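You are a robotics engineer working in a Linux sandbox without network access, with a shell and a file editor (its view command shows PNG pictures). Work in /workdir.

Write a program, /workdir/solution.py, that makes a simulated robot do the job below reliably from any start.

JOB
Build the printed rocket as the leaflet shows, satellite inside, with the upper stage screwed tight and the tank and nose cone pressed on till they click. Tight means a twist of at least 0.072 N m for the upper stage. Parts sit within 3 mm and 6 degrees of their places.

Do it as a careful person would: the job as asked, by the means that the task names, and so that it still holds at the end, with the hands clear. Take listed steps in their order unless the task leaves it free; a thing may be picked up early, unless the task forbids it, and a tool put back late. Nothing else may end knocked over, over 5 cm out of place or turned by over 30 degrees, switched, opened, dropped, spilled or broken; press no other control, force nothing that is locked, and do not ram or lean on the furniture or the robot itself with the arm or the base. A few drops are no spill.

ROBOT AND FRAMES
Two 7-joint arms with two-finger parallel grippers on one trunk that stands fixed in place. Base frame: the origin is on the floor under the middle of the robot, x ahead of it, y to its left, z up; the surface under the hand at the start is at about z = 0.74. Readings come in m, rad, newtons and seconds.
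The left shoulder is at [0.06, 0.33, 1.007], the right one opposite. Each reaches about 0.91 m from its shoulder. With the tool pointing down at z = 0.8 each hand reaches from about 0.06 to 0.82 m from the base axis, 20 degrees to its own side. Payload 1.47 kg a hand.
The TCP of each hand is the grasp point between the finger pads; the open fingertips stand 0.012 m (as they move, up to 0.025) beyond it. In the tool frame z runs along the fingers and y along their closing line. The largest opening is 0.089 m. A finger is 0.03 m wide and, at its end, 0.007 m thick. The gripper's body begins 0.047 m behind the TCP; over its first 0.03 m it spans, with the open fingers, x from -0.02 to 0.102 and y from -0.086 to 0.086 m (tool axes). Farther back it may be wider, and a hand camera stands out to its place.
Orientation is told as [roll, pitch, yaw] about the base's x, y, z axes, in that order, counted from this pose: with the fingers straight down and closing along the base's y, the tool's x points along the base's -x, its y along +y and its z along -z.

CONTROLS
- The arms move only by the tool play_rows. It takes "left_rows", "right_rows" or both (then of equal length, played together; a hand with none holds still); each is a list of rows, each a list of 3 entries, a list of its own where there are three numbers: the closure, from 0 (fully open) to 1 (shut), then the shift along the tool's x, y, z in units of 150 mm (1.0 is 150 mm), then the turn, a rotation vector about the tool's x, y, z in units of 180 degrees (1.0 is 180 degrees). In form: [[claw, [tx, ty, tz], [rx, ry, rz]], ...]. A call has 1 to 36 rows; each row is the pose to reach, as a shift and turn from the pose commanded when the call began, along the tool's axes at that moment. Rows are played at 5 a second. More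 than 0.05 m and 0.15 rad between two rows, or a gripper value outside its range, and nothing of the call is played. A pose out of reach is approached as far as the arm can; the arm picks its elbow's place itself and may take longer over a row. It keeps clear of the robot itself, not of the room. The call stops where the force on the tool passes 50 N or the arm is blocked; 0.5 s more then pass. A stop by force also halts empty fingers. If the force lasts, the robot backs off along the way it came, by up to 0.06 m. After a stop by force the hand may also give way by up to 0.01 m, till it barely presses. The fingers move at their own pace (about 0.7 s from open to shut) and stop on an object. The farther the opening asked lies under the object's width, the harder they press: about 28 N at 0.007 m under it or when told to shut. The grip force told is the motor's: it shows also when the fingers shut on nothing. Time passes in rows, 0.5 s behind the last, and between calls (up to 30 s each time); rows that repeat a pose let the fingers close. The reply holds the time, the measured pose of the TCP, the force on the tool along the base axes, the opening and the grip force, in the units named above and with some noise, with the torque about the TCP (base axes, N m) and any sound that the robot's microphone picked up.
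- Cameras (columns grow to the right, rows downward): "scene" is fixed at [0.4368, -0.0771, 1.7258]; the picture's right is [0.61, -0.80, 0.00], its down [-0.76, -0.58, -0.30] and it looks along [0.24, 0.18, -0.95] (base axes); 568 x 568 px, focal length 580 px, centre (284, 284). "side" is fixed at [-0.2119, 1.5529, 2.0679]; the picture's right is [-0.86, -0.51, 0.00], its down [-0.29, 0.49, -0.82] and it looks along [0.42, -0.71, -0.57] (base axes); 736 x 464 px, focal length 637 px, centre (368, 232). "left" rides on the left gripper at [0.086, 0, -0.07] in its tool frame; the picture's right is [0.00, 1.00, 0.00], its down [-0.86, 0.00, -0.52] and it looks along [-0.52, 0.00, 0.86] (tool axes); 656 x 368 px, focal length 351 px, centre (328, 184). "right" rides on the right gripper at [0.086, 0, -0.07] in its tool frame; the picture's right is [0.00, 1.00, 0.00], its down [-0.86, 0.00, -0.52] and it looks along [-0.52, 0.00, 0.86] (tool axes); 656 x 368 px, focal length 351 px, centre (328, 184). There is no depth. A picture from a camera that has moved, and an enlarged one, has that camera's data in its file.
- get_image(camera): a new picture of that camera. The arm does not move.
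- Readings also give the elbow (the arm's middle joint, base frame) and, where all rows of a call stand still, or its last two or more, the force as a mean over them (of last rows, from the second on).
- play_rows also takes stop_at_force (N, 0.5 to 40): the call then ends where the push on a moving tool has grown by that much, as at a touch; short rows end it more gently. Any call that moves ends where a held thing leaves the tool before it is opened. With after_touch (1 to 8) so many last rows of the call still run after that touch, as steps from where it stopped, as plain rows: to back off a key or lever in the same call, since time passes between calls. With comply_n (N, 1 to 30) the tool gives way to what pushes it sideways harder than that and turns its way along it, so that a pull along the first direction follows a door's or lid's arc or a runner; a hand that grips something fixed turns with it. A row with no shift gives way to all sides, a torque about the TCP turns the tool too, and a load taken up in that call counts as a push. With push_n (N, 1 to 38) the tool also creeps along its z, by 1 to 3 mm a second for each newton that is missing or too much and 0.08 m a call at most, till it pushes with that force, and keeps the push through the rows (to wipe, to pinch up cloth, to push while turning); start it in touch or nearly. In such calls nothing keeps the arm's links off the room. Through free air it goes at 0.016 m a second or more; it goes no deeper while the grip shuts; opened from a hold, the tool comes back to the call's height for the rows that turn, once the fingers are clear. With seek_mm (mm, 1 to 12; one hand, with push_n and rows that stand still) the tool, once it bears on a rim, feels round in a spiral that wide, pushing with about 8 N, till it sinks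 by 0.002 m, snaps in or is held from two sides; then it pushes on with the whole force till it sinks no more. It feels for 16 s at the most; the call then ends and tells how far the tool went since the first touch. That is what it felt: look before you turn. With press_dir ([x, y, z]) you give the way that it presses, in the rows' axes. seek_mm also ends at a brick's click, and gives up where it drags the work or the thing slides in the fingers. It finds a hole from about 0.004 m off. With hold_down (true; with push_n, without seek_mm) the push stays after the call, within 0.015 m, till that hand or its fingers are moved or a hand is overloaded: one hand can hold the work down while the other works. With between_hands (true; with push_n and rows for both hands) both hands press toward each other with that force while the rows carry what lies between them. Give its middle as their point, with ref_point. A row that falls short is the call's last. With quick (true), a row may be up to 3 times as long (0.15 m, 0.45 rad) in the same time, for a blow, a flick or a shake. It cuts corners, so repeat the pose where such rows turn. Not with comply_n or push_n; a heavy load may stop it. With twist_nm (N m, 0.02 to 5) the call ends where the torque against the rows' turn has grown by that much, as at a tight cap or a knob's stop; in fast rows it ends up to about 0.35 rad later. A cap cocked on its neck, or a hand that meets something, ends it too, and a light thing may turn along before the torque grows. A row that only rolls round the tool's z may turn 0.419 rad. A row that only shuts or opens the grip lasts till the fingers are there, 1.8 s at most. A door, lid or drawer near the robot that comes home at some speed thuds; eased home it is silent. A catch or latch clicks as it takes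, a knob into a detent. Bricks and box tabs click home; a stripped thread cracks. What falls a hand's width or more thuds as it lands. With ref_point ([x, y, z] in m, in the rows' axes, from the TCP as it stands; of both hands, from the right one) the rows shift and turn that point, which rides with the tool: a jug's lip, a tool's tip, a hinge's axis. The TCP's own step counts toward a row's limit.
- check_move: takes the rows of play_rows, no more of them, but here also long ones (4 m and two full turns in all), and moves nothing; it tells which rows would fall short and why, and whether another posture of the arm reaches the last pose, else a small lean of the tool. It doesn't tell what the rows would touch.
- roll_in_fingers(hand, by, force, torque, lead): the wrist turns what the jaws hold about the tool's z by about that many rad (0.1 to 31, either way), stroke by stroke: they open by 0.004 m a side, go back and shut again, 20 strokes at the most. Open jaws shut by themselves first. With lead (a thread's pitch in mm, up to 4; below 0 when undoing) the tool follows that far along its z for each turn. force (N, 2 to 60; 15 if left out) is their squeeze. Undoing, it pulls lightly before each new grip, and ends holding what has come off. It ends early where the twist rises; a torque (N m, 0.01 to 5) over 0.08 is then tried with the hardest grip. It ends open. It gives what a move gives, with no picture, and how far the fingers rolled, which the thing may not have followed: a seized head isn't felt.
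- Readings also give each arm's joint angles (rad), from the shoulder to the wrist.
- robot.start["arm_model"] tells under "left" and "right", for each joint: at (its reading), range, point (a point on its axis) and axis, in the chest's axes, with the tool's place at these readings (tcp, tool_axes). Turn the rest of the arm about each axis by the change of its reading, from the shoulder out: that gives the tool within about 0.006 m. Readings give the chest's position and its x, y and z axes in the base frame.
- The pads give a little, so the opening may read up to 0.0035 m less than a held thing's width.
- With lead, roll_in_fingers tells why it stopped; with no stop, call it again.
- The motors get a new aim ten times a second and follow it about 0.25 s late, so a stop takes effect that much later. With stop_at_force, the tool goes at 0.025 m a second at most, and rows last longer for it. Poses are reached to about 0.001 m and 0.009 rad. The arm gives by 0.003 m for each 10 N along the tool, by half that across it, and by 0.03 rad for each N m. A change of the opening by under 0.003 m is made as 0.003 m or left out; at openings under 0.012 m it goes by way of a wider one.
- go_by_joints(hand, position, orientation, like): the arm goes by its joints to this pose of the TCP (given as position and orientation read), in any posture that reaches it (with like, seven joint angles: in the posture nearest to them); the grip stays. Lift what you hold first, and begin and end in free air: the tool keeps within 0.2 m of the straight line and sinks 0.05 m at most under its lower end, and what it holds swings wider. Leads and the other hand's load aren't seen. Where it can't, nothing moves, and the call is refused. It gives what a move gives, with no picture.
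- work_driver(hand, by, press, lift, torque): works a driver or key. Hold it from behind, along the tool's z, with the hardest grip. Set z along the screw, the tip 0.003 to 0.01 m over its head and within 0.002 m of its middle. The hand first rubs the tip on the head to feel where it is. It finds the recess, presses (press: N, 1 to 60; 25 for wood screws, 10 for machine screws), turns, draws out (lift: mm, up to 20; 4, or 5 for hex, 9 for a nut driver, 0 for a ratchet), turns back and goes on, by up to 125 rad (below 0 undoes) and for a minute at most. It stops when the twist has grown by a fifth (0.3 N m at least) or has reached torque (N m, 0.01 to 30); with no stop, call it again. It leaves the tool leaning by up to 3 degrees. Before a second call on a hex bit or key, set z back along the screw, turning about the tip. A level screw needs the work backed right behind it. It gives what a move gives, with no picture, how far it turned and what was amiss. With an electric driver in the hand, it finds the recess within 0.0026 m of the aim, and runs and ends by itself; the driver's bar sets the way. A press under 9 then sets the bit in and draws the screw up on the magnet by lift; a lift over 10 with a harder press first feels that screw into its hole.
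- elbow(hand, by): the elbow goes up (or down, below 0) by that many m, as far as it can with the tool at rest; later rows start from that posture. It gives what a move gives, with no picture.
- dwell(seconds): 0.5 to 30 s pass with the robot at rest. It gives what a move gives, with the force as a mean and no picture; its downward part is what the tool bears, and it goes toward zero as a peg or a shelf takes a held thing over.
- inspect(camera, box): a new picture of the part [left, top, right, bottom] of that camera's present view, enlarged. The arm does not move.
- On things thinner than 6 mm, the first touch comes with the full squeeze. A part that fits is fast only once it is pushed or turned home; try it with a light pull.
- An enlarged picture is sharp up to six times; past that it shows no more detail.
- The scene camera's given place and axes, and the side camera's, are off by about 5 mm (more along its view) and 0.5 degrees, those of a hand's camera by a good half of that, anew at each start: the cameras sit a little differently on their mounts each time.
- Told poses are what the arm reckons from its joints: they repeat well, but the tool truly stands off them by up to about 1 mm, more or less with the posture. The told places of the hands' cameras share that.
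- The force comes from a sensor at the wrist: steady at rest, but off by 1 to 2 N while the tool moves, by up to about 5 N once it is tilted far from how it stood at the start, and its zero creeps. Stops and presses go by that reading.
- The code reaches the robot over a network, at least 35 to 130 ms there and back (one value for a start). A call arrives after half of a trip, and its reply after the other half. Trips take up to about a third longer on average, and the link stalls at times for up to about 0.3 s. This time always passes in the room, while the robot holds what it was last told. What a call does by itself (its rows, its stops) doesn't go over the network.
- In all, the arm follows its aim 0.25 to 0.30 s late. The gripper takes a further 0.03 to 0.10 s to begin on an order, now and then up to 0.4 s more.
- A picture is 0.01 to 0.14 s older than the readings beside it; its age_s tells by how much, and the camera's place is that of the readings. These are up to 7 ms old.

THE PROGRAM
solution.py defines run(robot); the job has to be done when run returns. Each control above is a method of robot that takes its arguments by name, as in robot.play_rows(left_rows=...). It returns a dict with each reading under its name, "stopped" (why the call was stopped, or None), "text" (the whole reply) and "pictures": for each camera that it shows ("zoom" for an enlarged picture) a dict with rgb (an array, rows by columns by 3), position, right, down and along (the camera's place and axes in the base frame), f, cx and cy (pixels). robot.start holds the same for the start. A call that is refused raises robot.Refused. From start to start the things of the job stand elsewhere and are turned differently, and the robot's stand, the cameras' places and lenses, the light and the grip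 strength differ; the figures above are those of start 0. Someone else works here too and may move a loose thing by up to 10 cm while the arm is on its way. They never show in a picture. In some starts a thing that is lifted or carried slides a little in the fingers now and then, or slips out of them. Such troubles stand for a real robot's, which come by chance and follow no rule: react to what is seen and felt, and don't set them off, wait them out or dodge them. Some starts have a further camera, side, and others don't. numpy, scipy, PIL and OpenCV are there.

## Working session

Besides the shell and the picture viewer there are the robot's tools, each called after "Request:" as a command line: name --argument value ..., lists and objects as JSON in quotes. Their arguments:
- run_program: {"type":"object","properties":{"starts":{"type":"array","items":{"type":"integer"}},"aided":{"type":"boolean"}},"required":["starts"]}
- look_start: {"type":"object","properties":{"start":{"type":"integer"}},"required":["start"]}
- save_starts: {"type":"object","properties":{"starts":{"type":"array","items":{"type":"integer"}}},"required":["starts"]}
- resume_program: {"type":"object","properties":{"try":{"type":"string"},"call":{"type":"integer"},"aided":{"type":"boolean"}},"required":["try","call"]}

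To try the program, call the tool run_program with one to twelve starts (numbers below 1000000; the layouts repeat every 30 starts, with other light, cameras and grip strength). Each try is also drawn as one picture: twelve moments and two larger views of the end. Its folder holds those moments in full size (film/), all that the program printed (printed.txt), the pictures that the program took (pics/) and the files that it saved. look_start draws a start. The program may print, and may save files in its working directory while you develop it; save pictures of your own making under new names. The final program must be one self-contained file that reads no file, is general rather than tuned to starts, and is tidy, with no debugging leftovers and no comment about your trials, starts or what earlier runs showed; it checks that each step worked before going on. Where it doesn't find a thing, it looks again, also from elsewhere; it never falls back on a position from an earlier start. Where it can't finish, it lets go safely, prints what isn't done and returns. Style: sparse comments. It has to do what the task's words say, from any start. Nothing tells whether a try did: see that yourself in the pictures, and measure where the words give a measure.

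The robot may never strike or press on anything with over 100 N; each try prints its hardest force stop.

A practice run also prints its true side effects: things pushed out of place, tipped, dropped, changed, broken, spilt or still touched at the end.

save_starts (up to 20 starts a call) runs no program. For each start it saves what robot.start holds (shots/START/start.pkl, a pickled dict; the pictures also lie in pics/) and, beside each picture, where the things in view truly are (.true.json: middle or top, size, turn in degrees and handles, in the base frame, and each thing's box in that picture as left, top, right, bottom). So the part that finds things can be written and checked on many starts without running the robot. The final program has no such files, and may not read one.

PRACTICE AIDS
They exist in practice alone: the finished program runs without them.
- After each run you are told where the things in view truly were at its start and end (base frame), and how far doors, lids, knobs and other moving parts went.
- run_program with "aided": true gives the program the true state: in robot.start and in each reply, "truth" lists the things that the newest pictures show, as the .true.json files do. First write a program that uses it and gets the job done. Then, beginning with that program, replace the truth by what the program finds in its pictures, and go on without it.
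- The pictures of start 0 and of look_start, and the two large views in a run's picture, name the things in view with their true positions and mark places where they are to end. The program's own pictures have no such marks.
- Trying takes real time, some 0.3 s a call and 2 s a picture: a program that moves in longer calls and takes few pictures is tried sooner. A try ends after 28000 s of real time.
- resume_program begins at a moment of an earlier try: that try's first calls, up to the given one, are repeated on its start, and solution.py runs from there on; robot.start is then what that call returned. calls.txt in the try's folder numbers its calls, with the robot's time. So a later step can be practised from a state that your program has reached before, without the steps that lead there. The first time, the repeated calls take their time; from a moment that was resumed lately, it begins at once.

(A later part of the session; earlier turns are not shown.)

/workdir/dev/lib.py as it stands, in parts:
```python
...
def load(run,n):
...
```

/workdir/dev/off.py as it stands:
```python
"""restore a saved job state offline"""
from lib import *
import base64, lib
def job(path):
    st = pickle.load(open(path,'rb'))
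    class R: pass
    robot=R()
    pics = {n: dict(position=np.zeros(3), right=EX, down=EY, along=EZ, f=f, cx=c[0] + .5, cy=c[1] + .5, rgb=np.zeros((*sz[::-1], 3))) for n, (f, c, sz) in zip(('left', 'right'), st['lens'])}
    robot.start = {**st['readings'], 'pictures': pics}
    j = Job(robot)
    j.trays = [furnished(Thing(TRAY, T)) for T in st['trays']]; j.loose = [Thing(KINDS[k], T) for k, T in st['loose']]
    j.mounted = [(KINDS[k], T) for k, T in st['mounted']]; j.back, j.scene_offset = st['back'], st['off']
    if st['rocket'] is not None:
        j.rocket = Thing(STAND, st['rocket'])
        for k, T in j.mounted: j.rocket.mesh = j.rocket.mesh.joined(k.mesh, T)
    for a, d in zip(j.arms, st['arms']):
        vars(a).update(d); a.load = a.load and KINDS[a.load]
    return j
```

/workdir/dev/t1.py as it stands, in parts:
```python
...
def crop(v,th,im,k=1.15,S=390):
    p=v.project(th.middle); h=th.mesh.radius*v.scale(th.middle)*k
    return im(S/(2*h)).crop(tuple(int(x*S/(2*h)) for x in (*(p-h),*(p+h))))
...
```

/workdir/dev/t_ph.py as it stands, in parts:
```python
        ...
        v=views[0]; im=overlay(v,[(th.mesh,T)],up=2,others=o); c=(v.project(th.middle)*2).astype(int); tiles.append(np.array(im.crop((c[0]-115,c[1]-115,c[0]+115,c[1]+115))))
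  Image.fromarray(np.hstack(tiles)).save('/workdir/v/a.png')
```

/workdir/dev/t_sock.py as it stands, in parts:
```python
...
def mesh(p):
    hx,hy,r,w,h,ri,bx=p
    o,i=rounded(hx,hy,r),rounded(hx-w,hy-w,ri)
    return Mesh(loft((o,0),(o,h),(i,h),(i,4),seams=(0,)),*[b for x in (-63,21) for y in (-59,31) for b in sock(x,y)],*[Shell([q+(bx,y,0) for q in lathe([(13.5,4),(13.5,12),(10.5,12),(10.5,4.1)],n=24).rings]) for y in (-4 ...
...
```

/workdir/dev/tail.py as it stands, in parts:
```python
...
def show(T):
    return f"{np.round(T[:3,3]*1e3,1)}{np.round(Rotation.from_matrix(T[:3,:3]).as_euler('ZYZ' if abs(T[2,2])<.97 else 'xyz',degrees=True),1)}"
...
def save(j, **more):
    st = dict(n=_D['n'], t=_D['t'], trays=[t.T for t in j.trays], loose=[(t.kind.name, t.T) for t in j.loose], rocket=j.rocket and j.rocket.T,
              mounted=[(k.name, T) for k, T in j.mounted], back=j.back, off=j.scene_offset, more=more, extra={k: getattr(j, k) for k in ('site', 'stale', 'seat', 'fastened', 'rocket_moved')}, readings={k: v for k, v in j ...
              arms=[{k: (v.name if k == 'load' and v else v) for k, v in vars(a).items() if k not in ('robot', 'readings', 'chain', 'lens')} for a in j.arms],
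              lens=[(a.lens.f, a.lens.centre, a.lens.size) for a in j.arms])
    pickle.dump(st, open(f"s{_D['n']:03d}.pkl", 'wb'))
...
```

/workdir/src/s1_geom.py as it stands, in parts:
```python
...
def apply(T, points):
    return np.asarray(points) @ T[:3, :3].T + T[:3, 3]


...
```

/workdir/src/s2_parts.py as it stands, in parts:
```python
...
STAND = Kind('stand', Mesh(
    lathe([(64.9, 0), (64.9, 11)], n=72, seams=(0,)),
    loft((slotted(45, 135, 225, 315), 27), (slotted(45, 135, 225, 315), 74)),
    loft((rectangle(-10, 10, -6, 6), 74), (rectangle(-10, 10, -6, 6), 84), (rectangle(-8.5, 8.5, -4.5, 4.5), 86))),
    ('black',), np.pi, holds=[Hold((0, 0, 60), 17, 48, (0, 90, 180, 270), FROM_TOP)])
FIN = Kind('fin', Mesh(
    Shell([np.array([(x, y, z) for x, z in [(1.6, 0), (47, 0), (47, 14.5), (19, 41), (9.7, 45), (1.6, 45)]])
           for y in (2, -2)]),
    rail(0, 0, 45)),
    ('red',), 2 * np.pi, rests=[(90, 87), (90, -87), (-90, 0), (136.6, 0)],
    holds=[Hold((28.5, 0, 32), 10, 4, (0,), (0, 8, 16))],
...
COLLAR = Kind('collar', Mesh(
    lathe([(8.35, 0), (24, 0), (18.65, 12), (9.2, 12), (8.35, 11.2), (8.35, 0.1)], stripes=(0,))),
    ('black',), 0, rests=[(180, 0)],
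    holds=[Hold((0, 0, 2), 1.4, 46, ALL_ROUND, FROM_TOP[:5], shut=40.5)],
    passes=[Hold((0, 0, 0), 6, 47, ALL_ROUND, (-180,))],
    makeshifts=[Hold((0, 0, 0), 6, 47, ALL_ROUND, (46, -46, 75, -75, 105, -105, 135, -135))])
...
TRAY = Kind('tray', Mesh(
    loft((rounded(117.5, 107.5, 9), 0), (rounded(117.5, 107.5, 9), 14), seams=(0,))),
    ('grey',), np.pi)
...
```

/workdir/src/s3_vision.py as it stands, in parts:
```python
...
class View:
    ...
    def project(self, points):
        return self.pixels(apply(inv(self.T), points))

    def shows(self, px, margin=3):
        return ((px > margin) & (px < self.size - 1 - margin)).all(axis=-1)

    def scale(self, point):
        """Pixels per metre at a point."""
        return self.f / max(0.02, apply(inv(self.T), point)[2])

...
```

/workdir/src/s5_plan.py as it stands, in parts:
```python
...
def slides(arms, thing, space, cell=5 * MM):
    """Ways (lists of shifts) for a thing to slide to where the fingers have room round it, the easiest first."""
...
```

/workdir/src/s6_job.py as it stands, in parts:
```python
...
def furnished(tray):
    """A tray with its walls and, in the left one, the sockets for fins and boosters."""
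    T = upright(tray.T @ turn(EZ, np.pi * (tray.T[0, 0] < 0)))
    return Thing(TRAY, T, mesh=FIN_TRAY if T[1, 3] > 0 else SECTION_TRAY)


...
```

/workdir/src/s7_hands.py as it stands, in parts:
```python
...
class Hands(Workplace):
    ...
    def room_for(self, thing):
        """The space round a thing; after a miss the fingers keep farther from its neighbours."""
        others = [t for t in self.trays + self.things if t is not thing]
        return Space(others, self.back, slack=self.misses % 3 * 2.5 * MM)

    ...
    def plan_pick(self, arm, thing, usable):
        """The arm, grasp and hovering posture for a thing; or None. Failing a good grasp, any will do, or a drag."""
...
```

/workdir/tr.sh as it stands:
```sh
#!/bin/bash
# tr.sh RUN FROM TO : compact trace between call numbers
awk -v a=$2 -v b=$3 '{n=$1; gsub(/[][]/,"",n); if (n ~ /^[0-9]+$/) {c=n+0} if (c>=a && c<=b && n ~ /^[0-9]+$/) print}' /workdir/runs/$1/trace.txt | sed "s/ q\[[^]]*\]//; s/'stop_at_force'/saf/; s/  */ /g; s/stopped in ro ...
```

Request:
run_program --starts '[100,101,102,103,104,105,106,107]' --aided true

```text
start 100: the program ran to its end; ended at 922 s after 398 calls; force stops 0; side effects: none; picture: runs/038_start100/film.png
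truly, at the start (base frame, m): rocket stand middle [0.594, 0.05, 0.783], turned -91.0 degrees; rocket fin middle [0.578, 0.311, 0.766], turned -90.0 degrees; rocket fin middle [0.662, 0.311, 0.766], turned -90.0 degrees; rocket fin middle [0.578, 0.221, 0.766], turned -90.0 degrees; rocket fin middle [0.662, 0.221, 0.766], turned -90.0 degrees; rocket booster middle [0.715, 0.315, 0.785], turned 0.0 degrees; rocket booster middle [0.715, 0.225, 0.785], turned 0.0 degrees; rocket collar middle [0.671, -0.21, 0.75], turned -89.0 degrees; model satellite middle [0.52, -0.165, 0.756], turned -89.0 degrees; fuel tank middle [0.665, -0.114, 0.786], turned -84.0 degrees; upper stage middle [0.582, -0.152, 0.764], turned -2.0 degrees; nose cone middle [0.567, -0.214, 0.762], turned 32.0 degrees; rocket section tray middle [0.604, -0.163, 0.747], turned -89.0 degrees; fin tray middle [0.64, 0.27, 0.748], turned -90.0 degrees
truly, at the end (base frame, m): rocket stand middle [0.389, 0.001, 0.783], turned -141.0 degrees; rocket fin middle [0.428, -0.003, 0.79], turned -6.0 degrees; rocket fin middle [0.393, 0.039, 0.79], turned 84.0 degrees; rocket fin middle [0.351, 0.004, 0.79], turned 174.0 degrees; rocket fin middle [0.385, -0.038, 0.79], turned -96.0 degrees; rocket booster middle [0.366, -0.018, 0.839], turned -142.0 degrees; rocket booster middle [0.413, 0.019, 0.839], turned 38.0 degrees; rocket collar middle [0.389, 0.001, 0.88], turned -80.0 degrees; model satellite middle [0.389, 0.0, 0.93], turned 43.0 degrees; fuel tank middle [0.389, 0.001, 0.856], turned 38.0 degrees; upper stage middle [0.389, 0.001, 0.906], turned -15.0 degrees; nose cone middle [0.389, 0.001, 0.948], turned 142.0 degrees
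Setback: the stand is no longer where it was.
Setback: dropped on purpose.
Setback: the fin has to be taken anew.
Setback: dropped on purpose.
Setback: dropped on purpose.
Setback: dropped on purpose.
The rocket is built.

start 101: the program ran to its end; ended at 459 s after 173 calls; force stops 0; side effects: none; picture: runs/038_start101/film.png
truly, at the start (base frame, m): rocket stand middle [0.573, 0.005, 0.783], turned 135.0 degrees; rocket fin middle [0.563, 0.266, 0.766], turned -90.0 degrees; rocket fin middle [0.647, 0.266, 0.766], turned -90.0 degrees; rocket fin middle [0.563, 0.176, 0.766], turned -90.0 degrees; rocket fin middle [0.647, 0.176, 0.766], turned -90.0 degrees; rocket booster middle [0.7, 0.27, 0.785], turned 0.0 degrees; rocket booster middle [0.7, 0.18, 0.785], turned 0.0 degrees; rocket collar middle [0.66, -0.233, 0.75], turned -10.0 degrees; model satellite middle [0.541, -0.215, 0.756], turned -90.0 degrees; fuel tank middle [0.667, -0.158, 0.768], turned 12.0 degrees; upper stage middle [0.605, -0.163, 0.764], turned -90.0 degrees; nose cone middle [0.572, -0.261, 0.762], turned -158.0 degrees; rocket section tray middle [0.625, -0.215, 0.747], turned -90.0 degrees; fin tray middle [0.625, 0.225, 0.748], turned -90.0 degrees
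truly, at the end (base frame, m): rocket stand middle [0.387, 0.004, 0.783], turned 45.0 degrees; rocket fin middle [0.556, 0.214, 0.747], turned -82.0 degrees; rocket fin middle [0.387, 0.043, 0.79], turned 90.0 degrees; rocket fin middle [0.387, -0.035, 0.79], turned -90.0 degrees; rocket fin middle [0.426, 0.005, 0.79], turned 0.0 degrees; rocket booster middle [0.718, 0.264, 0.785], turned 0.0 degrees; rocket booster middle [0.719, 0.174, 0.785], turned 0.0 degrees; rocket collar middle [0.66, -0.233, 0.75], turned -10.0 degrees; model satellite middle [0.541, -0.215, 0.756], turned -90.0 degrees; fuel tank middle [0.667, -0.158, 0.768], turned 12.0 degrees; upper stage middle [0.605, -0.163, 0.764], turned -90.0 degrees; nose cone middle [0.572, -0.261, 0.762], turned -158.0 degrees
Setback: the fin slipped out of the fingers.
Setback: found no way to take the fin.
Setback: found no way to take the fin.
Setback: found no way to take the fin.
Setback: found no way to take the fin.
Setback: found no way to take the fin.
Setback: found no way to take the fin.
Setback: found no way to take the fin.
Setback: found no way to take the fin.
Setback: found no way to take the fin.
Not done: fin, tank, booster, booster, collar, upper stage, satellite, nose cone.

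start 102: the program ran to its end; ended at 938 s after 395 calls; force stops 0; side effects: none; picture: runs/038_start102/film.png
truly, at the start (base frame, m): rocket stand middle [0.554, -0.044, 0.783], turned 137.0 degrees; rocket fin middle [0.567, 0.222, 0.766], turned -91.0 degrees; rocket fin middle [0.651, 0.221, 0.766], turned -91.0 degrees; rocket fin middle [0.566, 0.132, 0.766], turned -91.0 degrees; rocket fin middle [0.65, 0.131, 0.766], turned -91.0 degrees; rocket booster middle [0.704, 0.224, 0.785], turned -1.0 degrees; rocket booster middle [0.703, 0.134, 0.785], turned -1.0 degrees; rocket collar middle [0.691, -0.313, 0.75], turned -90.0 degrees; model satellite middle [0.541, -0.265, 0.756], turned -90.0 degrees; fuel tank middle [0.673, -0.229, 0.768], turned -177.0 degrees; upper stage middle [0.613, -0.245, 0.764], turned 11.0 degrees; nose cone middle [0.641, -0.351, 0.762], turned 5.0 degrees; rocket section tray middle [0.625, -0.265, 0.747], turned -90.0 degrees
truly, at the end (base frame, m): rocket stand middle [0.386, -0.006, 0.783], turned -143.0 degrees; rocket fin middle [0.425, -0.012, 0.79], turned -8.0 degrees; rocket fin middle [0.381, -0.045, 0.79], turned -98.0 degrees; rocket fin middle [0.392, 0.032, 0.79], turned 82.0 degrees; rocket fin middle [0.348, -0.001, 0.79], turned 172.0 degrees; rocket booster middle [0.362, -0.024, 0.839], turned -144.0 degrees; rocket booster middle [0.41, 0.012, 0.839], turned 37.0 degrees; rocket collar middle [0.386, -0.007, 0.88], turned -47.0 degrees; model satellite middle [0.386, -0.006, 0.93], turned -30.0 degrees; fuel tank middle [0.386, -0.006, 0.856], turned -143.0 degrees; upper stage middle [0.386, -0.006, 0.906], turned 32.0 degrees; nose cone middle [0.386, -0.006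, 0.948], turned -137.0 degrees
Setback: dropped on purpose.
Setback: dropped on purpose.
Setback: the booster slipped out of the fingers.
Setback: dropped on purpose.
Setback: dropped on purpose.
Setback: the collar has to be taken anew.
Setback: the satellite is no longer where it was.
The rocket is built.

start 103: the program ran to its end; ended at 2305 s after 968 calls; force stops 0; side effects: none; picture: runs/038_start103/film.png
truly, at the start (base frame, m): rocket stand middle [0.552, -0.056, 0.783], turned -10.0 degrees; rocket fin middle [0.563, 0.217, 0.766], turned -90.0 degrees; rocket fin middle [0.647, 0.217, 0.766], turned -90.0 degrees; rocket fin middle [0.563, 0.127, 0.766], turned -90.0 degrees; rocket fin middle [0.647, 0.127, 0.766], turned -90.0 degrees; rocket booster middle [0.7, 0.22, 0.785], turned 0.0 degrees; rocket booster middle [0.7, 0.13, 0.785], turned 0.0 degrees; rocket collar middle [0.691, -0.313, 0.75], turned -90.0 degrees; model satellite middle [0.541, -0.265, 0.756], turned -90.0 degrees; fuel tank middle [0.675, -0.232, 0.768], turned 78.0 degrees; upper stage middle [0.605, -0.213, 0.764], turned -90.0 degrees; nose cone middle [0.551, -0.331, 0.762], turned -173.0 degrees; fin tray middle [0.625, 0.175, 0.748], turned -90.0 degrees; rocket section tray middle [0.625, -0.265, 0.747], turned -90.0 degrees
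truly, at the end (base frame, m): rocket stand middle [0.395, 0.003, 0.783], turned 45.0 degrees; rocket fin middle [0.434, 0.003, 0.79], turned 0.0 degrees; rocket fin middle [0.395, -0.036, 0.79], turned -91.0 degrees; rocket fin middle [0.395, 0.041, 0.79], turned 90.0 degrees; rocket fin middle [0.357, 0.002, 0.79], turned -180.0 degrees; rocket booster middle [0.417, 0.024, 0.839], turned 45.0 degrees; rocket booster middle [0.374, -0.019, 0.839], turned -134.0 degrees; rocket collar middle [0.432, -0.069, 0.752], turned 52.0 degrees; model satellite middle [0.541, -0.265, 0.756], turned -90.0 degrees; fuel tank middle [0.395, 0.003, 0.856], turned -135.0 degrees; upper stage middle [0.605, -0.213, 0.764], turned -90.0 degrees; nose cone middle [0.551, -0.331, 0.762], turned -173.0 degrees
Setback: dropped on purpose.
Setback: the fin is no longer where it was.
Setback: the fin is no longer where it was.
Setback: the fin is no longer where it was.
Setback: the fin is no longer where it was.
Setback: the fin is no longer where it was.
Setback: the fin is no longer where it was.
Setback: dropped on purpose.
Setback: dropped on purpose.
Setback: found no way to take the collar.
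Setback: the collar is no longer where it was.
Setback: found no way to take the collar.
Setback: the collar is no longer where it was.
Setback: found no way to take the collar.
Setback: found no way to take the collar.
Setback: the collar is no longer where it was.
Setback: found no way to take the collar.
Not done: collar, upper stage, satellite, nose cone.

start 104: the program ran to its end; ended at 892 s after 390 calls; force stops 0; side effects: none; picture: runs/038_start104/film.png
truly, at the start (base frame, m): rocket stand middle [0.651, 0.062, 0.783], turned -60.0 degrees; rocket fin middle [0.563, 0.317, 0.766], turned -90.0 degrees; rocket fin middle [0.647, 0.317, 0.766], turned -90.0 degrees; rocket fin middle [0.563, 0.227, 0.766], turned -90.0 degrees; rocket fin middle [0.647, 0.227, 0.766], turned -90.0 degrees; rocket booster middle [0.7, 0.32, 0.785], turned 0.0 degrees; rocket booster middle [0.7, 0.23, 0.785], turned 0.0 degrees; rocket collar middle [0.699, -0.228, 0.75], turned -132.0 degrees; model satellite middle [0.547, -0.168, 0.756], turned -87.0 degrees; fuel tank middle [0.69, -0.113, 0.786], turned -82.0 degrees; upper stage middle [0.566, -0.118, 0.764], turned 162.0 degrees; nose cone middle [0.602, -0.19, 0.762], turned -106.0 degrees; rocket section tray middle [0.631, -0.164, 0.747], turned -87.0 degrees; fin tray middle [0.625, 0.275, 0.748], turned -90.0 degrees
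truly, at the end (base frame, m): rocket stand middle [0.389, 0.003, 0.783], turned -138.0 degrees; rocket fin middle [0.427, 0.001, 0.79], turned -3.0 degrees; rocket fin middle [0.391, 0.042, 0.79], turned 87.0 degrees; rocket fin middle [0.35, 0.005, 0.79], turned 177.0 degrees; rocket fin middle [0.387, -0.036, 0.79], turned -93.0 degrees; rocket booster middle [0.366, -0.017, 0.839], turned -138.0 degrees; rocket booster middle [0.411, 0.023, 0.839], turned 42.0 degrees; rocket collar middle [0.389, 0.003, 0.88], turned 77.0 degrees; model satellite middle [0.388, 0.003, 0.93], turned -47.0 degrees; fuel tank middle [0.389, 0.003, 0.856], turned 42.0 degrees; upper stage middle [0.389, 0.003, 0.906], turned 146.0 degrees; nose cone middle [0.389, 0.003, 0.948], turned -132.0 degrees; fin tray middle [0.623, 0.275, 0.748], turned -90.0 degrees
Setback: dropped on purpose.
Setback: dropped on purpose.
Setback: dropped on purpose.
Setback: dropped on purpose.
The rocket is built.

start 105: the program ran to its end; ended at 1512 s after 546 calls; force stops 0; side effects: none; picture: runs/038_start105/film.png
truly, at the start (base frame, m): rocket stand middle [0.56, -0.041, 0.783], turned 163.0 degrees; rocket fin middle [0.563, 0.217, 0.766], turned -90.0 degrees; rocket fin middle [0.647, 0.217, 0.766], turned -90.0 degrees; rocket fin middle [0.563, 0.127, 0.766], turned -90.0 degrees; rocket fin middle [0.647, 0.127, 0.766], turned -90.0 degrees; rocket booster middle [0.7, 0.22, 0.785], turned 0.0 degrees; rocket booster middle [0.7, 0.13, 0.785], turned 0.0 degrees; rocket collar middle [0.691, -0.313, 0.75], turned -90.0 degrees; model satellite middle [0.541, -0.265, 0.756], turned -90.0 degrees; fuel tank middle [0.67, -0.237, 0.768], turned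 -156.0 degrees; upper stage middle [0.554, -0.212, 0.764], turned 73.0 degrees; nose cone middle [0.605, -0.317, 0.773], turned -90.0 degrees; fin tray middle [0.625, 0.175, 0.748], turned -90.0 degrees
truly, at the end (base frame, m): rocket stand middle [0.389, 0.004, 0.783], turned -136.0 degrees; rocket fin middle [0.39, 0.043, 0.79], turned 89.0 degrees; rocket fin middle [0.388, -0.034, 0.79], turned -91.0 degrees; rocket fin middle [0.428, 0.004, 0.79], turned -1.0 degrees; rocket fin middle [0.351, 0.005, 0.79], turned 179.0 degrees; rocket booster middle [0.368, -0.017, 0.839], turned -136.0 degrees; rocket booster middle [0.411, 0.025, 0.839], turned 44.0 degrees; rocket collar middle [0.501, -0.147, 0.756], turned 145.0 degrees; model satellite middle [0.541, -0.265, 0.756], turned -90.0 degrees; fuel tank middle [0.389, 0.004, 0.856], turned -136.0 degrees; upper stage middle [0.554, -0.212, 0.764], turned 73.0 degrees; nose cone middle [0.605, -0.317, 0.773], turned -90.0 degrees
Setback: dropped on purpose.
Setback: dropped on purpose.
Setback: dropped on purpose.
Setback: found no way to take the collar.
Setback: the collar is no longer where it was.
Setback: found no collar.
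Setback: found no way to take the collar.
Setback: found no way to take the collar.
Setback: found no way to take the collar.
Setback: found no way to take the collar.
Not done: collar, upper stage, satellite, nose cone.

start 106: the program ran to its end; ended at 829 s after 338 calls; force stops 0; side effects: none; picture: runs/038_start106/film.png
truly, at the start (base frame, m): rocket stand middle [0.688, 0.032, 0.783], turned -92.0 degrees; rocket fin middle [0.613, 0.316, 0.766], turned -90.0 degrees; rocket fin middle [0.697, 0.316, 0.766], turned -90.0 degrees; rocket fin middle [0.613, 0.226, 0.766], turned -90.0 degrees; rocket fin middle [0.697, 0.226, 0.766], turned -90.0 degrees; rocket booster middle [0.75, 0.32, 0.785], turned 0.0 degrees; rocket booster middle [0.75, 0.23, 0.785], turned 0.0 degrees; rocket collar middle [0.741, -0.213, 0.75], turned -90.0 degrees; model satellite middle [0.591, -0.165, 0.756], turned -90.0 degrees; fuel tank middle [0.737, -0.117, 0.786], turned -85.0 degrees; upper stage middle [0.674, -0.133, 0.764], turned -113.0 degrees; nose cone middle [0.629, -0.252, 0.762], turned 177.0 degrees; fin tray middle [0.675, 0.275, 0.748], turned -90.0 degrees
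truly, at the end (base frame, m): rocket stand middle [0.435, -0.003, 0.783], turned -136.0 degrees; rocket fin middle [0.434, -0.041, 0.79], turned -91.0 degrees; rocket fin middle [0.474, -0.004, 0.79], turned -1.0 degrees; rocket fin middle [0.436, 0.036, 0.79], turned 89.0 degrees; rocket fin middle [0.396, -0.002, 0.79], turned 179.0 degrees; rocket booster middle [0.413, -0.023, 0.839], turned -137.0 degrees; rocket booster middle [0.457, 0.018, 0.839], turned 43.0 degrees; rocket collar middle [0.435, -0.002, 0.88], turned -8.0 degrees; model satellite middle [0.435, -0.002, 0.93], turned -43.0 degrees; fuel tank middle [0.435, -0.003, 0.856], turned -137.0 degrees; upper stage middle [0.435, -0.003, 0.906], turned -87.0 degrees; nose cone middle [0.435, -0.003, 0.948], turned 146.0 degrees
Setback: dropped on purpose.
Setback: dropped on purpose.
Setback: dropped on purpose.
The rocket is built.

start 107: the program ran to its end; ended at 946 s after 418 calls; force stops 0; side effects: none; picture: runs/038_start107/film.png
truly, at the start (base frame, m): rocket stand middle [0.575, -0.003, 0.783], turned 150.0 degrees; rocket fin middle [0.563, 0.267, 0.766], turned -90.0 degrees; rocket fin middle [0.647, 0.267, 0.766], turned -90.0 degrees; rocket fin middle [0.563, 0.177, 0.766], turned -90.0 degrees; rocket fin middle [0.647, 0.177, 0.766], turned -90.0 degrees; rocket booster middle [0.7, 0.27, 0.785], turned 0.0 degrees; rocket booster middle [0.7, 0.18, 0.785], turned 0.0 degrees; rocket collar middle [0.669, -0.262, 0.75], turned -172.0 degrees; model satellite middle [0.541, -0.215, 0.756], turned -90.0 degrees; fuel tank middle [0.677, -0.193, 0.768], turned -160.0 degrees; upper stage middle [0.605, -0.163, 0.764], turned -90.0 degrees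; nose cone middle [0.605, -0.267, 0.773], turned -90.0 degrees; fin tray middle [0.625, 0.225, 0.748], turned -90.0 degrees; rocket section tray middle [0.625, -0.215, 0.747], turned -90.0 degrees
truly, at the end (base frame, m): rocket stand middle [0.392, 0.0, 0.783], turned -140.0 degrees; rocket fin middle [0.43, -0.003, 0.79], turned -5.0 degrees; rocket fin middle [0.389, -0.038, 0.79], turned -95.0 degrees; rocket fin middle [0.395, 0.039, 0.79], turned 85.0 degrees; rocket fin middle [0.353, 0.003, 0.79], turned 175.0 degrees; rocket booster middle [0.369, -0.019, 0.839], turned -140.0 degrees; rocket booster middle [0.415, 0.019, 0.839], turned 39.0 degrees; rocket collar middle [0.392, 0.0, 0.88], turned 72.0 degrees; model satellite middle [0.392, 0.0, 0.93], turned -61.0 degrees; fuel tank middle [0.392, 0.0, 0.856], turned -140.0 degrees; upper stage middle [0.392, 0.0, 0.906], turned -77.0 degrees; nose cone middle [0.392, 0.0, 0.948], turned -27.0 degrees
Setback: dropped on purpose.
Setback: dropped on purpose.
Setback: dropped on purpose.
Setback: dropped on purpose.
The rocket is built.
```

```bash
cd /workdir; grep -v detect runs/038_start101/log.txt | cut -c1-170 | tail -42
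```

```text
[7 31s] scene error [ 9.98 -4.61  1.45]
[14 44s] will drop [np.str_('collar'), np.str_('booster'), np.str_('collar'), np.str_('collar')]
[25 63s] mount [-0.29 -0.01  8.48] [-0.03 -0.3  -0.18] [387.3   4.5 740.1][   0.1    0.1 -135. ] [387.    4.4 739.9][  -0.1   -0.1 -135. ] [387.2   4.4 740. ][  -0.2    0
[32 78s] mount [-0.52  0.61  5.76] [-0.46 -0.01  0.01] [387.2   4.8 740. ][   0.     0.  -134.5] [387.3   4.8 739.8][  -0.     0.2 -134.6] [387.1   4.9 740.2][  -0.2    0
[35 83s] scene error [-2.82  2.46 -9.31]
[51 113s] seat fin True 0.63 [ 0.15 -0.47  0.63] 0.4
[51 113s] MOUNTED fin 38.7 1.3 -> 1.3
[65 146s] seat fin True 0.74 [-2.9  -0.05 10.5 ] 3.7
[67 149s] seat fin True 0.72 [-0.06  0.24  0.15] 0.2
[67 149s] MOUNTED fin 0.4 -> 0.4
[75 166s]     go_by_joints stopped (left hand): the held thing left the tool; the commanded pose is now the measured one []
[75 166s] !! the fin slipped out of the fingers
[93 209s] seat fin True 0.68 [-2.76 -0.1  10.95] 4.2
[95 212s] seat fin True 0.74 [-0.03 -0.28  0.29] 0.5
[95 212s] MOUNTED fin -0.2 -> -0.2
[104 229s] DRAG fin tilt 0 got [  7.54 -24.9   -0.45] 4
[112 248s] DRAG fin tilt 0 got [14.43 -6.97 -0.57] 2
[118 259s] EXAMINE fin 0.79 [114, 116, 118] [556.  214.4 747.5] [575.1 240.7 748.2][-172.2   88.7   87. ]
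[118 259s] !! found no way to take the fin
[124 281s] EXAMINE fin 0.74 [120, 122, 124] [556.1 214.5 747.5] [575.3 240.8 748.3][-172.3   88.4   86.5]
[127 293s] !! found no way to take the fin
[133 308s] EXAMINE fin 0.73 [129, 131, 133] [556.1 214.5 747.3] [575.2 240.8 748.1][-172.2   88.6   86.7]
[136 319s] !! found no way to take the fin
[142 334s] EXAMINE fin 0.73 [138, 140, 142] [556.1 214.4 747.6] [575.2 240.7 748. ][-172.1   89.1   88. ]
[142 334s] !! found no way to take the fin
[148 354s] EXAMINE fin 0.72 [144, 146, 148] [556.  214.4 747.2] [575.1 240.7 747.8][-172.2   88.8   87.2]
[148 354s] !! found no way to take the fin
[154 376s] EXAMINE fin 0.69 [150, 152, 154] [556.3 214.4 747.8] [575.4 240.7 748.5][-172.2   88.9   87.3]
[154 376s] !! found no way to take the fin
[160 398s] EXAMINE fin 0.71 [156, 158, 160] [556.3 214.3 747.5] [575.4 240.6 748.2][-172.1   88.9   87.5]
[160 398s] !! found no way to take the fin
[166 422s] EXAMINE fin 0.69 [162, 164, 166] [556.3 214.4 747.7] [575.4 240.7 748.3][-172.2   88.8   87.5]
[166 422s] !! found no way to take the fin
[172 445s] EXAMINE fin 0.71 [168, 170, 172] [556.2 214.5 747.5] [575.3 240.9 747.9][-172.1   88.9   87.8]
[172 445s] !! found no way to take the fin
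```

```bash
cd /workdir && grep -v -e detect -e MOUNTED -e seat runs/038_start103/log.txt | cut -c1-150 | tail -62; echo;  grep -v -e detect -e MOUNTED -e seat runs/038_start105/log.txt | cut -c1-150 | tail -28
```

```text
[108 220s] EXAMINE fin 0.44 [104, 106, 108] [642.7 215.9 737.4] [647.1 193.  760.2][-175.4  162.8  -79.4]
[108 220s] !! the fin is no longer where it was
[126 257s] EXAMINE fin 0.22 [122, 124, 126] [388.9  11.  835.3] [396.7  28.5 809. ][ -89.7   78.  -160.3]
[137 289s] DRAG fin tilt 17 got [1.24 7.81 0.24] 0
[143 296s] EXAMINE fin 0.41 [139, 141, 143] [647.4 231.  774. ] [646.  198.7 771.2][ 87.4 131.3 179.8]
[143 296s] !! the fin is no longer where it was
[161 332s] EXAMINE fin 0.30 [157, 159, 161] [417.   12.4 837.9] [392.6  -9.  839.7][ 33.8 139.  169.7]
[168 358s] refind failed fin
[174 363s] EXAMINE fin 0.35 [170, 172, 174] [643.  218.2 732.5] [646.2 239.6 756.8][-91.9  92.6  -6.1]
[174 363s] !! the fin is no longer where it was
[192 403s] EXAMINE fin 0.21 [188, 190, 192] [382.   16.5 844. ] [389.7  -8.4 824.5][ 136.2   90.9 -147.5]
[247 505s] DRAG fin tilt 17 got [ 0.72  3.78 -0.71] 1
[256 524s] refind failed fin
[262 531s] EXAMINE fin 0.35 [258, 260, 262] [650.7 207.3 743.7] [648.7 239.8 742.2][ -82.1  133.3 -173.7]
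[262 531s] !! the fin is no longer where it was
[280 564s] EXAMINE fin 0.14 [276, 278, 280] [381.9 -23.9 806.8] [358.2 -41.2 792.6][ 26.7 109.5 168.1]
[291 596s] DRAG fin tilt 17 got [0.67 5.18 0.2 ] 3
[300 614s] DRAG fin tilt 17 got [-0.32  0.32 -0.15] 0
[309 632s] DRAG fin tilt 17 got [0.37 0.86 0.01] 2
[318 650s] DRAG fin tilt 17 got [-13.67   7.2    0.22] 2
[324 662s] refind failed fin
[330 668s] EXAMINE fin 0.35 [326, 328, 330] [628.2 226.5 738.8] [634.  201.3 758.5][166.7 159.3 -99.1]
[330 668s] !! the fin is no longer where it was
[348 702s] EXAMINE fin 0.21 [344, 346, 348] [390.6  12.9 838.8] [391.4  36.4 816.4][-93.8  92.7 178.2]
[397 791s] DRAG fin tilt 17 got [-0.35  0.92 -0.21] 1
[408 814s] refind failed fin
[414 820s] EXAMINE fin 0.38 [410, 412, 414] [647.4 214.7 789.9] [630.3 242.1 786.3][-82. 124. 146.]
[414 820s] !! the fin is no longer where it was
[432 855s] EXAMINE fin 0.23 [428, 430, 432] [413.5   7.7 841.5] [408.7  26.8 815.6][ -31.9   69.1 -144.5]
[495 991s] passed tank [ 0.  -0.1 53. ][180.    0.1 -90.2]
[503 1010s]     play_rows stopped in row 13 (left hand): the force on the tool changed by as much as was asked; the commanded pose now lies on the row
[517 1029s] DROP booster 8 [426.4  39.9 854.1][ 0.   0.  45.5]
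[518 1030s]     play_rows  ['heard: thud']
[518 1030s] !! dropped on purpose
[556 1121s] passed booster [ 6.7 -0.  75.4][ 179.9   -0.1 -179.9]
[576 1161s] DROP collar 50 [415.1 -42.4 915.3][  0.2  -0.2 135.3]
[577 1162s]     play_rows  ['heard: thud']
[577 1162s] !! dropped on purpose
[595 1188s] EXAMINE collar 0.28 [591, 593, 595] [402.4  10.5 891.2] [401.6  15.5 894.4][-81.6 121.5 -82.4]
[659 1330s] EXAMINE collar 0.20 [655, 657, 659] [449.9  21.6 769.3] [455.1  24.6 769.6][-150.7   92.9  -48.7]
[667 1374s] EXAMINE collar 0.56 [663, 665, 667] [365.2  43.6 727.5] [362.  48. 725.][-54.2  65.5 101.1]
[667 1374s] !! found no way to take the collar
[675 1416s] EXAMINE collar 0.13 [669, 673, 675] [362.8  30.3 761.7] [365.7  31.4 756.6][-158.4   31.4   61.1]
[675 1416s] !! the collar is no longer where it was
[693 1474s] EXAMINE collar 0.27 [689, 691, 693] [421.   -3.2 857. ] [426.5  -5.4 855.9][158.4  80.2  18.2]
[757 1617s] EXAMINE collar 0.23 [753, 755, 757] [416.6  26.  770.8] [420.4  28.7 767.1][-144.1   52.2   43.6]
[765 1660s] EXAMINE collar 0.57 [761, 763, 765] [364.4  43.1 727.2] [361.1  47.5 724.8][-53.7  66.   90.3]
[765 1660s] !! found no way to take the collar
[773 1702s] EXAMINE collar 0.33 [767, 771, 773] [367.9  44.9 732.2] [365.3  49.6 729.5][-61.   63.6  94.7]
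[773 1702s] !! the collar is no longer where it was
[791 1761s] EXAMINE collar 0.24 [787, 789, 791] [421.9  -2.8 859. ] [427.3  -5.  857.8][157.9  78.7  23.2]
[855 1894s] EXAMINE collar 0.24 [851, 853, 855] [420.2  24.3 771.8] [424.3  27.  768.4][-147.2   55.2   14.1]
[863 1937s] EXAMINE collar 0.52 [859, 861, 863] [363.   41.9 726.8] [359.6  46.2 724.4][-52.1  65.9  87.7]
[863 1937s] !! found no way to take the collar
[871 1980s] EXAMINE collar 0.46 [865, 869, 871] [374.   49.7 730.9] [372.   54.9 728.6][-69.2  67.9  97.4]
[871 1980s] !! found no way to take the collar
[877 2022s] EXAMINE collar 0.36 [873, 875, 877] [352.8  18.4 711. ] [348.1  21.  708.3][-28.1  63.4 146.6]
[877 2022s] !! the collar is no longer where it was
[895 2079s] EXAMINE collar 0.25 [891, 893, 895] [422.5  -2.7 860.9] [428.   -4.9 859.6][158.2  77.8   5.5]
[959 2233s] EXAMINE collar 0.28 [955, 957, 959] [419.   24.5 771.5] [423.   27.  767.8][-148.3   51.7   29.8]
[967 2277s] EXAMINE collar 0.61 [963, 965, 967] [365.4  43.2 725.9] [362.2  47.7 723.4][-54.1  66.1  88. ]
[967 2277s] !! found no way to take the collar

[197 448s]     play_rows  ['heard: thud']
[197 448s] !! dropped on purpose
[215 480s] DROP collar 70 [431.4 -52.  913.4][ -0.2   0.1 103.4]
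[216 481s]     play_rows  ['heard: thud']
[216 481s] !! dropped on purpose
[234 511s] EXAMINE collar 0.20 [230, 232, 234] [396.   -3.  890.2] [397.6  -8.  893. ][107.7 118.6 111.1]
[299 671s] EXAMINE collar 0.21 [295, 297, 299] [412.7  23.  767.2] [416.4  26.3 763.8][-138.9   55.9    9.6]
[307 715s] EXAMINE collar 0.23 [303, 305, 307] [365.5  58.4 764.1] [367.   52.6 764.4][105.4  93.5 140.1]
[316 760s] EXAMINE collar 0.62 [310, 314, 316] [388.6 -41.7 732.4] [388.8 -39.6 738. ][-95.4 159.7  93.9]
[316 760s] !! found no way to take the collar
[323 801s] EXAMINE collar 0.00 [319, 321, 323] [389.  -36.3 736.2] [389.1 -36.2 742.2][178.4   1.   -9.3]
[323 801s] !! the collar is no longer where it was
[341 856s] EXAMINE collar 0.25 [337, 339, 341] [418.9   7.6 878.1] [420.6   2.3 880.4][108.  112.7 102.3]
[406 1011s] EXAMINE collar 0.29 [402, 404, 406] [411.1  24.3 766. ] [415.3  26.9 762.6][-148.2   55.5   26.8]
[414 1055s] EXAMINE collar 0.21 [410, 412, 414] [365.4  58.3 763.6] [367.1  52.6 764. ][105.8  93.8 147.1]
[423 1100s] EXAMINE collar 0.29 [417, 421, 423] [352.8 -10.4 778.3] [349.1 -13.9 775.2][43.2 58.8 78.3]
[431 1141s] EXAMINE collar 0.26 [427, 429, 431] [399.8 -44.5 769.8] [404.2 -42.5 773.3][-155.4  125.6 -178.7]
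[431 1141s] !! found no collar
[449 1198s] EXAMINE collar 0.23 [445, 447, 449] [419.2   2.2 855. ] [413.9   4.8 855.9][-25.2  98.6  42.8]
[514 1352s] EXAMINE collar 0.29 [510, 512, 514] [411.8  25.1 769.1] [415.7  27.7 765.4][-146.3   51.4   32.2]
[522 1396s] EXAMINE collar 0.62 [518, 520, 522] [336.    6.5 729.7] [330.2   7.2 728.3][ -6.7  76.2 -52.1]
[522 1396s] !! found no way to take the collar
[529 1428s] EXAMINE collar 0.78 [525, 527, 529] [343.1   8.2 727. ] [338.1   8.9 723.7][ -7.8  56.7 -54.1]
[529 1428s] !! found no way to take the collar
[537 1460s] EXAMINE collar 0.99 [531, 535, 537] [344.7   8.  729.1] [340.1   8.4 725.3][ -5.6  50.8 -55.7]
[537 1460s] !! found no way to take the collar
[545 1490s] EXAMINE collar 0.92 [539, 543, 545] [345.    9.4 729.2] [340.4   9.9 725.3][ -6.6  50.2 -55. ]
[545 1490s] !! found no way to take the collar
```

```bash
cd /workdir/dev && cat > t_38.py <<'E'
from off import *
rows=[]
for run,p,kind,rng in (('038_start101',(0.556,0.214,0.747),FIN,(97,99,104,112,114,116)),('038_start103',(0.432,-0.069,0.752),COLLAR,range(579,660)),('038_start105',(0.501,-0.147,0.756),COLLAR,range(218,300))):
    ims=[]; p=np.array(p)
    for n in rng:
        try: v=load(run,n)
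        except Exception as e: continue
        c=v.project(p).astype(int); s=int(v.scale(p)*0.075)
        if not v.shows(c,10) or len(ims)==6: continue
        im=Image.fromarray((255*np.clip((v.rgb-4)/255*1.2,0,1)**.7).astype('uint8')).crop((c[0]-s,c[1]-s,c[0]+s,c[1]+s)).resize((260,260),Image.LANCZOS)
        im=np.array(im); cv2.putText(im,str(n),(4,14),0,.5,(0,255,255)); ims.append(im)
    ims+=[np.zeros((260,260,3),'uint8')]*(6-len(ims))
    rows.append(np.hstack(ims))
Image.fromarray(np.vstack(rows)).save('/workdir/v/a.png')
E
rm -f ../v/a.png; python3 t_38.py; grep -E '^(col|$)' ../runs/038_start103/trace.txt | tail -32 | tr '\n' '|' | cut -c1-1200; echo;  grep -E '^(col|$)' ../runs/038_start105/trace.txt | tail -32 | tr '\n' '|'| cut -c1-1200
```

```text
col0.00 col0.00 col0.00 col0.00 col0.00 col0.00 col0.00 col0.00 col0.53 col0.00 col0.00 col0.00 col0.00 col0.53 col0.00 col0.53 col0.33 col0.00 col0.00 col0.00 col0.00 col0.00 col0.00 col0.00 col0.00 col0.00 col0.00 col0.00 col0.00 col0.00|col0.00 col0.00 col0.00 col0.00 col0.00 col0.00 col0.00|col0.00 col0.00 col0.00 col0.00 col0.00 col0.00 col0.00 col0.00 col0.00|col0.00 col0.00 col0.00|col0.00 col0.00 col0.00 col0.00 col0.00 col0.00 col0.00 col0.00 col0.00 col0.00 col0.00 col0.00 col0.00 col0.00 col0.00 col0.00 col0.00 col0.00 col0.00 col0.00 col0.00 col0.00 col0.00|col0.00 col0.00 col0.00 col0.00 col0.00 col0.00 col0.00 col0.00 col0.00 col0.00 col0.00 col0.00 col0.00 col0.00 col0.00 col0.00 col0.00 col0.00 col0.00 col0.00 col0.00 col0.00 col0.00 col0.00 col0.00 col0.00|col0.00 col0.00 col0.00 col0.00 col0.00 col0.00 col0.00 col0.00 col0.00 col0.00 col0.00 col0.00 col0.00 col0.00 col0.00 col0.00 col0.00 col0.00 col0.00 col0.00 col0.00 col0.00 col0.00 col0.00 col0.00 col0.00 col0.00 col0.00 col0.00 col0.00|col0.00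 col0.00 col0.00 col0.00 col0.00 col0.00 col0.00 col0.00 col0.00 col0.00 col0.00 col0.00 col0.00 col0.00|col0.00 col0.00 col0.00 col0.00 col0.00 col0.00 col0.00 col0.00 

col0.00 col0.00 col0.00 col0.00 col0.00 col0.00 col0.00 col0.00 col0.00 col0.00 col0.00 col0.00 col0.00 col0.25 col0.43 col0.65 col0.00 col0.00 col0.00 col0.00 col0.00 col0.00 col0.00 col0.00 col0.65 col0.00 col0.00|col0.00 col0.00 col0.00 col0.00 col0.00 col0.00 col0.00|col0.60 col0.57 col0.00 col0.00 col0.00 col0.00 col0.00 col0.00 col0.00 col0.60 col0.60|col0.00 col0.00|col0.00 col0.00 col0.00 col0.64 col0.00 col0.00 col0.00 col0.00 col0.00 col0.00 col0.00 col0.00 col0.00 col0.00 col0.00 col0.64 col0.00 col0.00 col0.00 col0.00 col0.00 col0.00 col0.00|col0.00 col0.00 col0.00 col0.00 col0.00 col0.00 col0.00 col0.00 col0.00 col0.00 col0.00 col0.00 col0.00 col0.00 col0.00 col0.00 col0.00 col0.00 col0.00 col0.00 col0.00 col0.00 col0.00 col0.00 col0.00 col0.00 col0.00 col0.00 col0.00 col0.00|col0.57 col0.56 col0.55 col0.00 col0.00 col0.00 col0.00 col0.00 col0.00 col0.00 col0.00 col0.00 col0.00 col0.00 col0.00 col0.00 col0.00 col0.00 col0.00 col0.00 col0.00 col0.00 col0.00 col0.00 col0.00 col0.00 col0.00 col0.00 col0.00 col0.00|col0.00 col0.00 col0.00 col0.00 col0.00 col0.00 col0.00 col0.00 col0.00 col0.00 col0.00 col0.00 col0.00|col0.00 col0.00 col0.00 col0.00 col0.00 col0.00 col0.00 
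```

View /workdir/v/a.png

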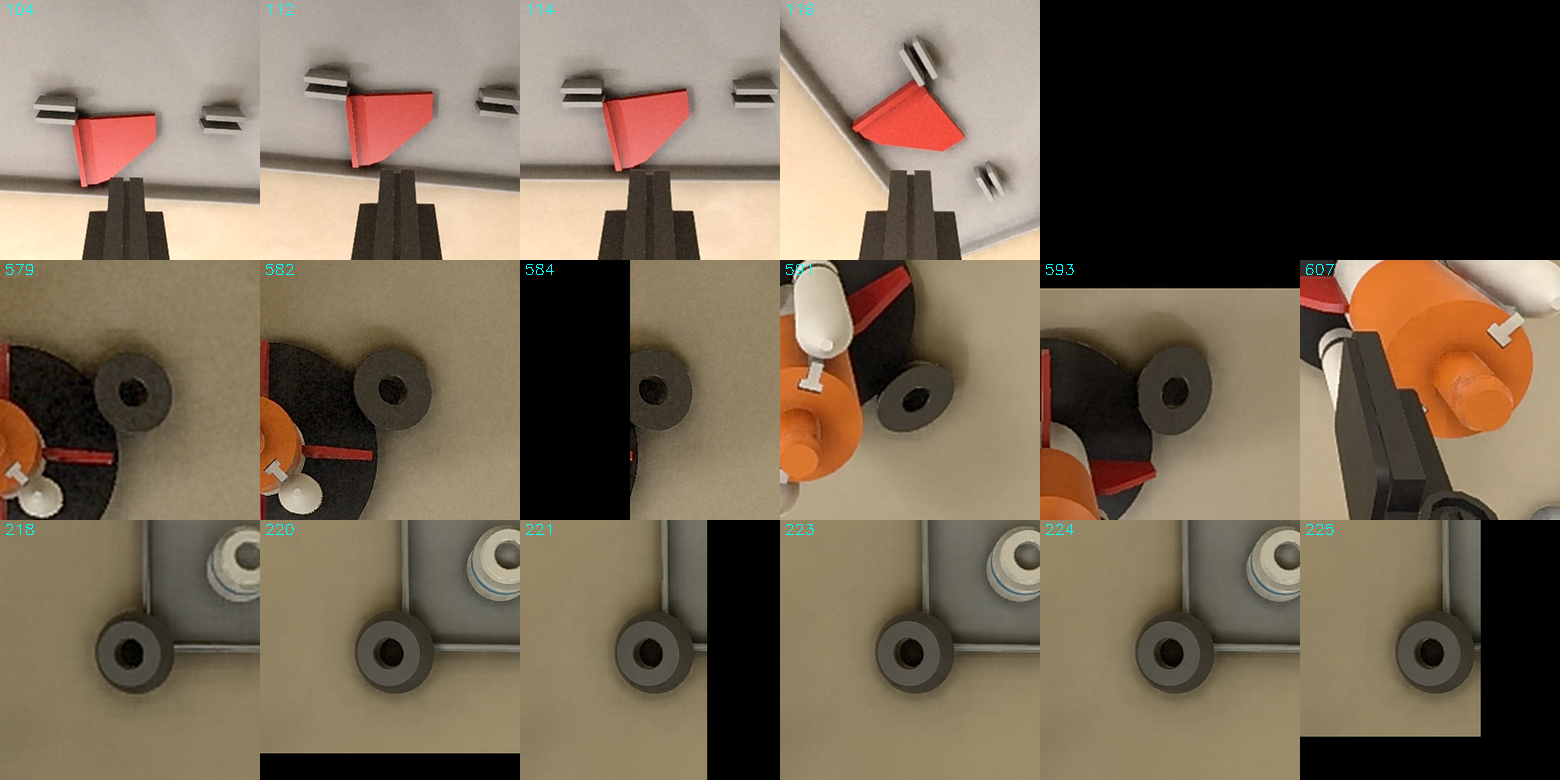

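```bash
cd /workdir/dev && ../tr.sh 038_start101 96 118 175 | grep -v go_b; ls ../runs/038_start101/s*.pkl; cat > t_101.py <<'E'
from off import *
import time
run='038_start101'
j=job(sorted(glob.glob(f'/workdir/runs/{run}/s[0-9]*.pkl'))[-1])
v=load(run,120)
j.trays=[furnished(t) for t in v.things if t.kind is TRAY]; j.loose=[t for t in v.things if t.kind not in (TRAY,STAND)]
print([show(t.T) for t in j.trays])
fin=[t for t in j.loose if t.kind is FIN][0]; print(show(fin.T))
sp=j.room_for(fin)
ways=list(islice(slides(j.arms,fin,sp),12))
for w in ways: print([tuple(np.round(s[:2,3]*1e3).astype(int).tolist()) for s in w])
plan=j.plan_pick(j.arms[0],fin,lambda *a:False); print(plan and plan[1])
import matplotlib; matplotlib.use('Agg'); import matplotlib.pyplot as plt
p=sp.points; plt.figure(figsize=(6,6)); plt.plot(p[:,0],p[:,1],'k.',ms=2); q=apply(fin.T,fin.mesh.points); plt.plot(q[:,0],q[:,1],'r.',ms=2); plt.axis([.49,.68,.12,.31]); plt.savefig('/workdir/v/a.png',dpi=80)
E
rm -f ../v/a.png; python3 t_101.py
```

```text
 96 214.0 l play [387.2 53.7 892.3][90.5 16. -0.6] w61.6 F[ 0.4 -0.2 0. ] 
[98] refind fin 0.73 moved [ 1.17 -3.6 -1.46] 4.9 [555. 270.9 748.2][-176.5 89.2 88.2]
 99 221.5 l play [538.3 247.3 810.5][ -2.6 4.1 -177.3] w0.0 F[ 0.1 -0.2 0.2] 
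 100 222.3 l play [533.5 245.5 810.5][ -0.1 0.1 -176.8] w0.0 F[ 0.1 -0.1 0.3] 
 101 225.9 l play {saf: 3} [534.4 245.8 773.5][ -0.1 0.1 -176.7] w0.0 F[ 0.2 -0.3 0.8] STOP 15 
 102 228.1 l play {'push_n': 5, 'press_dir': [np.float64(-0.0019999986666669333), np.float64(0.0019999946666709335), np.float64(0.9999960000053335)]} [554.5 215.3 773.1][ 0.2 
 103 229.2 l play [554.4 216.4 830.8][ 0.2 -0.1 -176.5] w0.0 F[ 0.1 -0.3 0. ] 
[104] refind fin 0.82 moved [-12.46 5.1 -0.45] 4.3 [561. 247.3 746.3][-173.1 87.6 90. ]
 105 235.5 l play [554.1 216.3 830.8][ 0.2 -0.1 -176.5] w14.0 F[ 0.5 -0.2 0. ] 
 106 236.3 l play [541.2 221.6 815.7][ 0.1 -0.1 -172.8] w14.0 F[ 0. -0.3 0.3] 
[107] refind fin 0.74 moved [ 0.27 -0.11 0.38] 2.2 [561.5 247. 747.6][-173.6 87.7 88. ]
 108 241.5 l play [541.4 221.6 815.6][ 0.1 -0.2 -172.9] w0.0 F[ 0.4 -0.2 0.1] 
 109 245.4 l play {saf: 3} [542.3 221.6 773.8][ 0.1 -0.2 -173.4] w0.0 F[ 0.1 -0.1 0.8] STOP 17 
 110 246.9 l play {'push_n': 5, 'press_dir': [np.float64(0.002999995500002025), np.float64(-0.0019999896666796834), np.float64(0.9999935000130418)]} [562. 211.2 773.3][ 0.1 -0
 111 247.9 l play [561. 211.3 830.7][ 0.1 -0.2 -173.4] w0.0 F[ 0.3 -0.1 0.2] 
[112] refind fin 0.82 moved [-5.57 3.03 -0.57] 2.5 [575.1 240.6 746.4][-171.8 87.7 89.6]
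 113 255.2 l play [578.7 214.1 854.9][ 0. -0.1 -180. ] w0.0 F[ 0.3 -0.3 0.3] 
../runs/038_start101/s035.pkl
../runs/038_start101/s051.pkl
../runs/038_start101/s067.pkl
../runs/038_start101/s075.pkl
../runs/038_start101/s095.pkl
../runs/038_start101/s098.pkl
../runs/038_start101/s107.pkl
../runs/038_start101/s118.pkl
../runs/038_start101/s127.pkl
../runs/038_start101/s136.pkl
../runs/038_start101/s142.pkl
../runs/038_start101/s148.pkl
../runs/038_start101/s154.pkl
../runs/038_start101/s160.pkl
../runs/038_start101/s166.pkl
['[ 630.43 -217.7   740.  ] [0.   0.   0.12]', '[642.29 218.8  740.  ] [0.   0.   0.02]']
[575.11 240.75 748.22] [-172.23   88.71   87.02]
[(5, -5), (10, -5), (15, -5), (20, -10)]
[(5, -5), (10, -5), (15, -5), (20, -5), (25, -5)]
[(5, -5), (10, -5), (15, -5), (20, -10), (25, -15)]
[(5, -5), (10, -5), (15, -5), (20, -5), (25, -5), (30, -10)]
[(5, -5), (10, -5), (15, -5), (20, -5), (25, -5), (30, -5), (35, -5)]
[(5, -5), (10, -5), (15, -5), (20, -10), (25, -15), (30, -20)]
[(5, -5), (10, -10), (15, -15), (20, -20)]
[(5, -5), (10, -5), (15, -5), (20, -5), (25, -5), (30, -10), (35, -15)]
[(5, -5), (10, -5), (15, -5), (20, -5), (25, -5), (30, -5), (35, -5), (40, -10)]
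[(5, -5), (10, -5), (15, -5), (20, -10), (25, -15), (30, -20), (35, -25)]
[(5, -5), (10, -5), (15, -5), (20, -5), (25, -5), (30, -5), (35, -5), (40, -5), (45, -5)]
[(5, -5), (10, -5), (15, -5), (20, -5), (25, -5), (30, -10), (35, -15), (40, -20)]
Grasp(cost=np.float64(1.1273419448156559), G=array([[ 0.498,  0.865,  0.052,  0.022],
       [ 0.045,  0.034, -0.998,  0.03 ],
       [-0.866,  0.5  , -0.022,  0.023],
       [ 0.   ,  0.   ,  0.   ,  1.   ]]), hold=Hold(point=None, depth=0, width=0.0, spins=(), pitches=(), shut=0, slant=0, asides=(0,)), opening=0.014)Traceback (most recent call last):
  File "/workdir/dev/t_101.py", line 13, in <module>
    import matplotlib; matplotlib.use('Agg'); import matplotlib.pyplot as plt
    ^^^^^^^^^^^^^^^^^
ModuleNotFoundError: No module named 'matplotlib'
```

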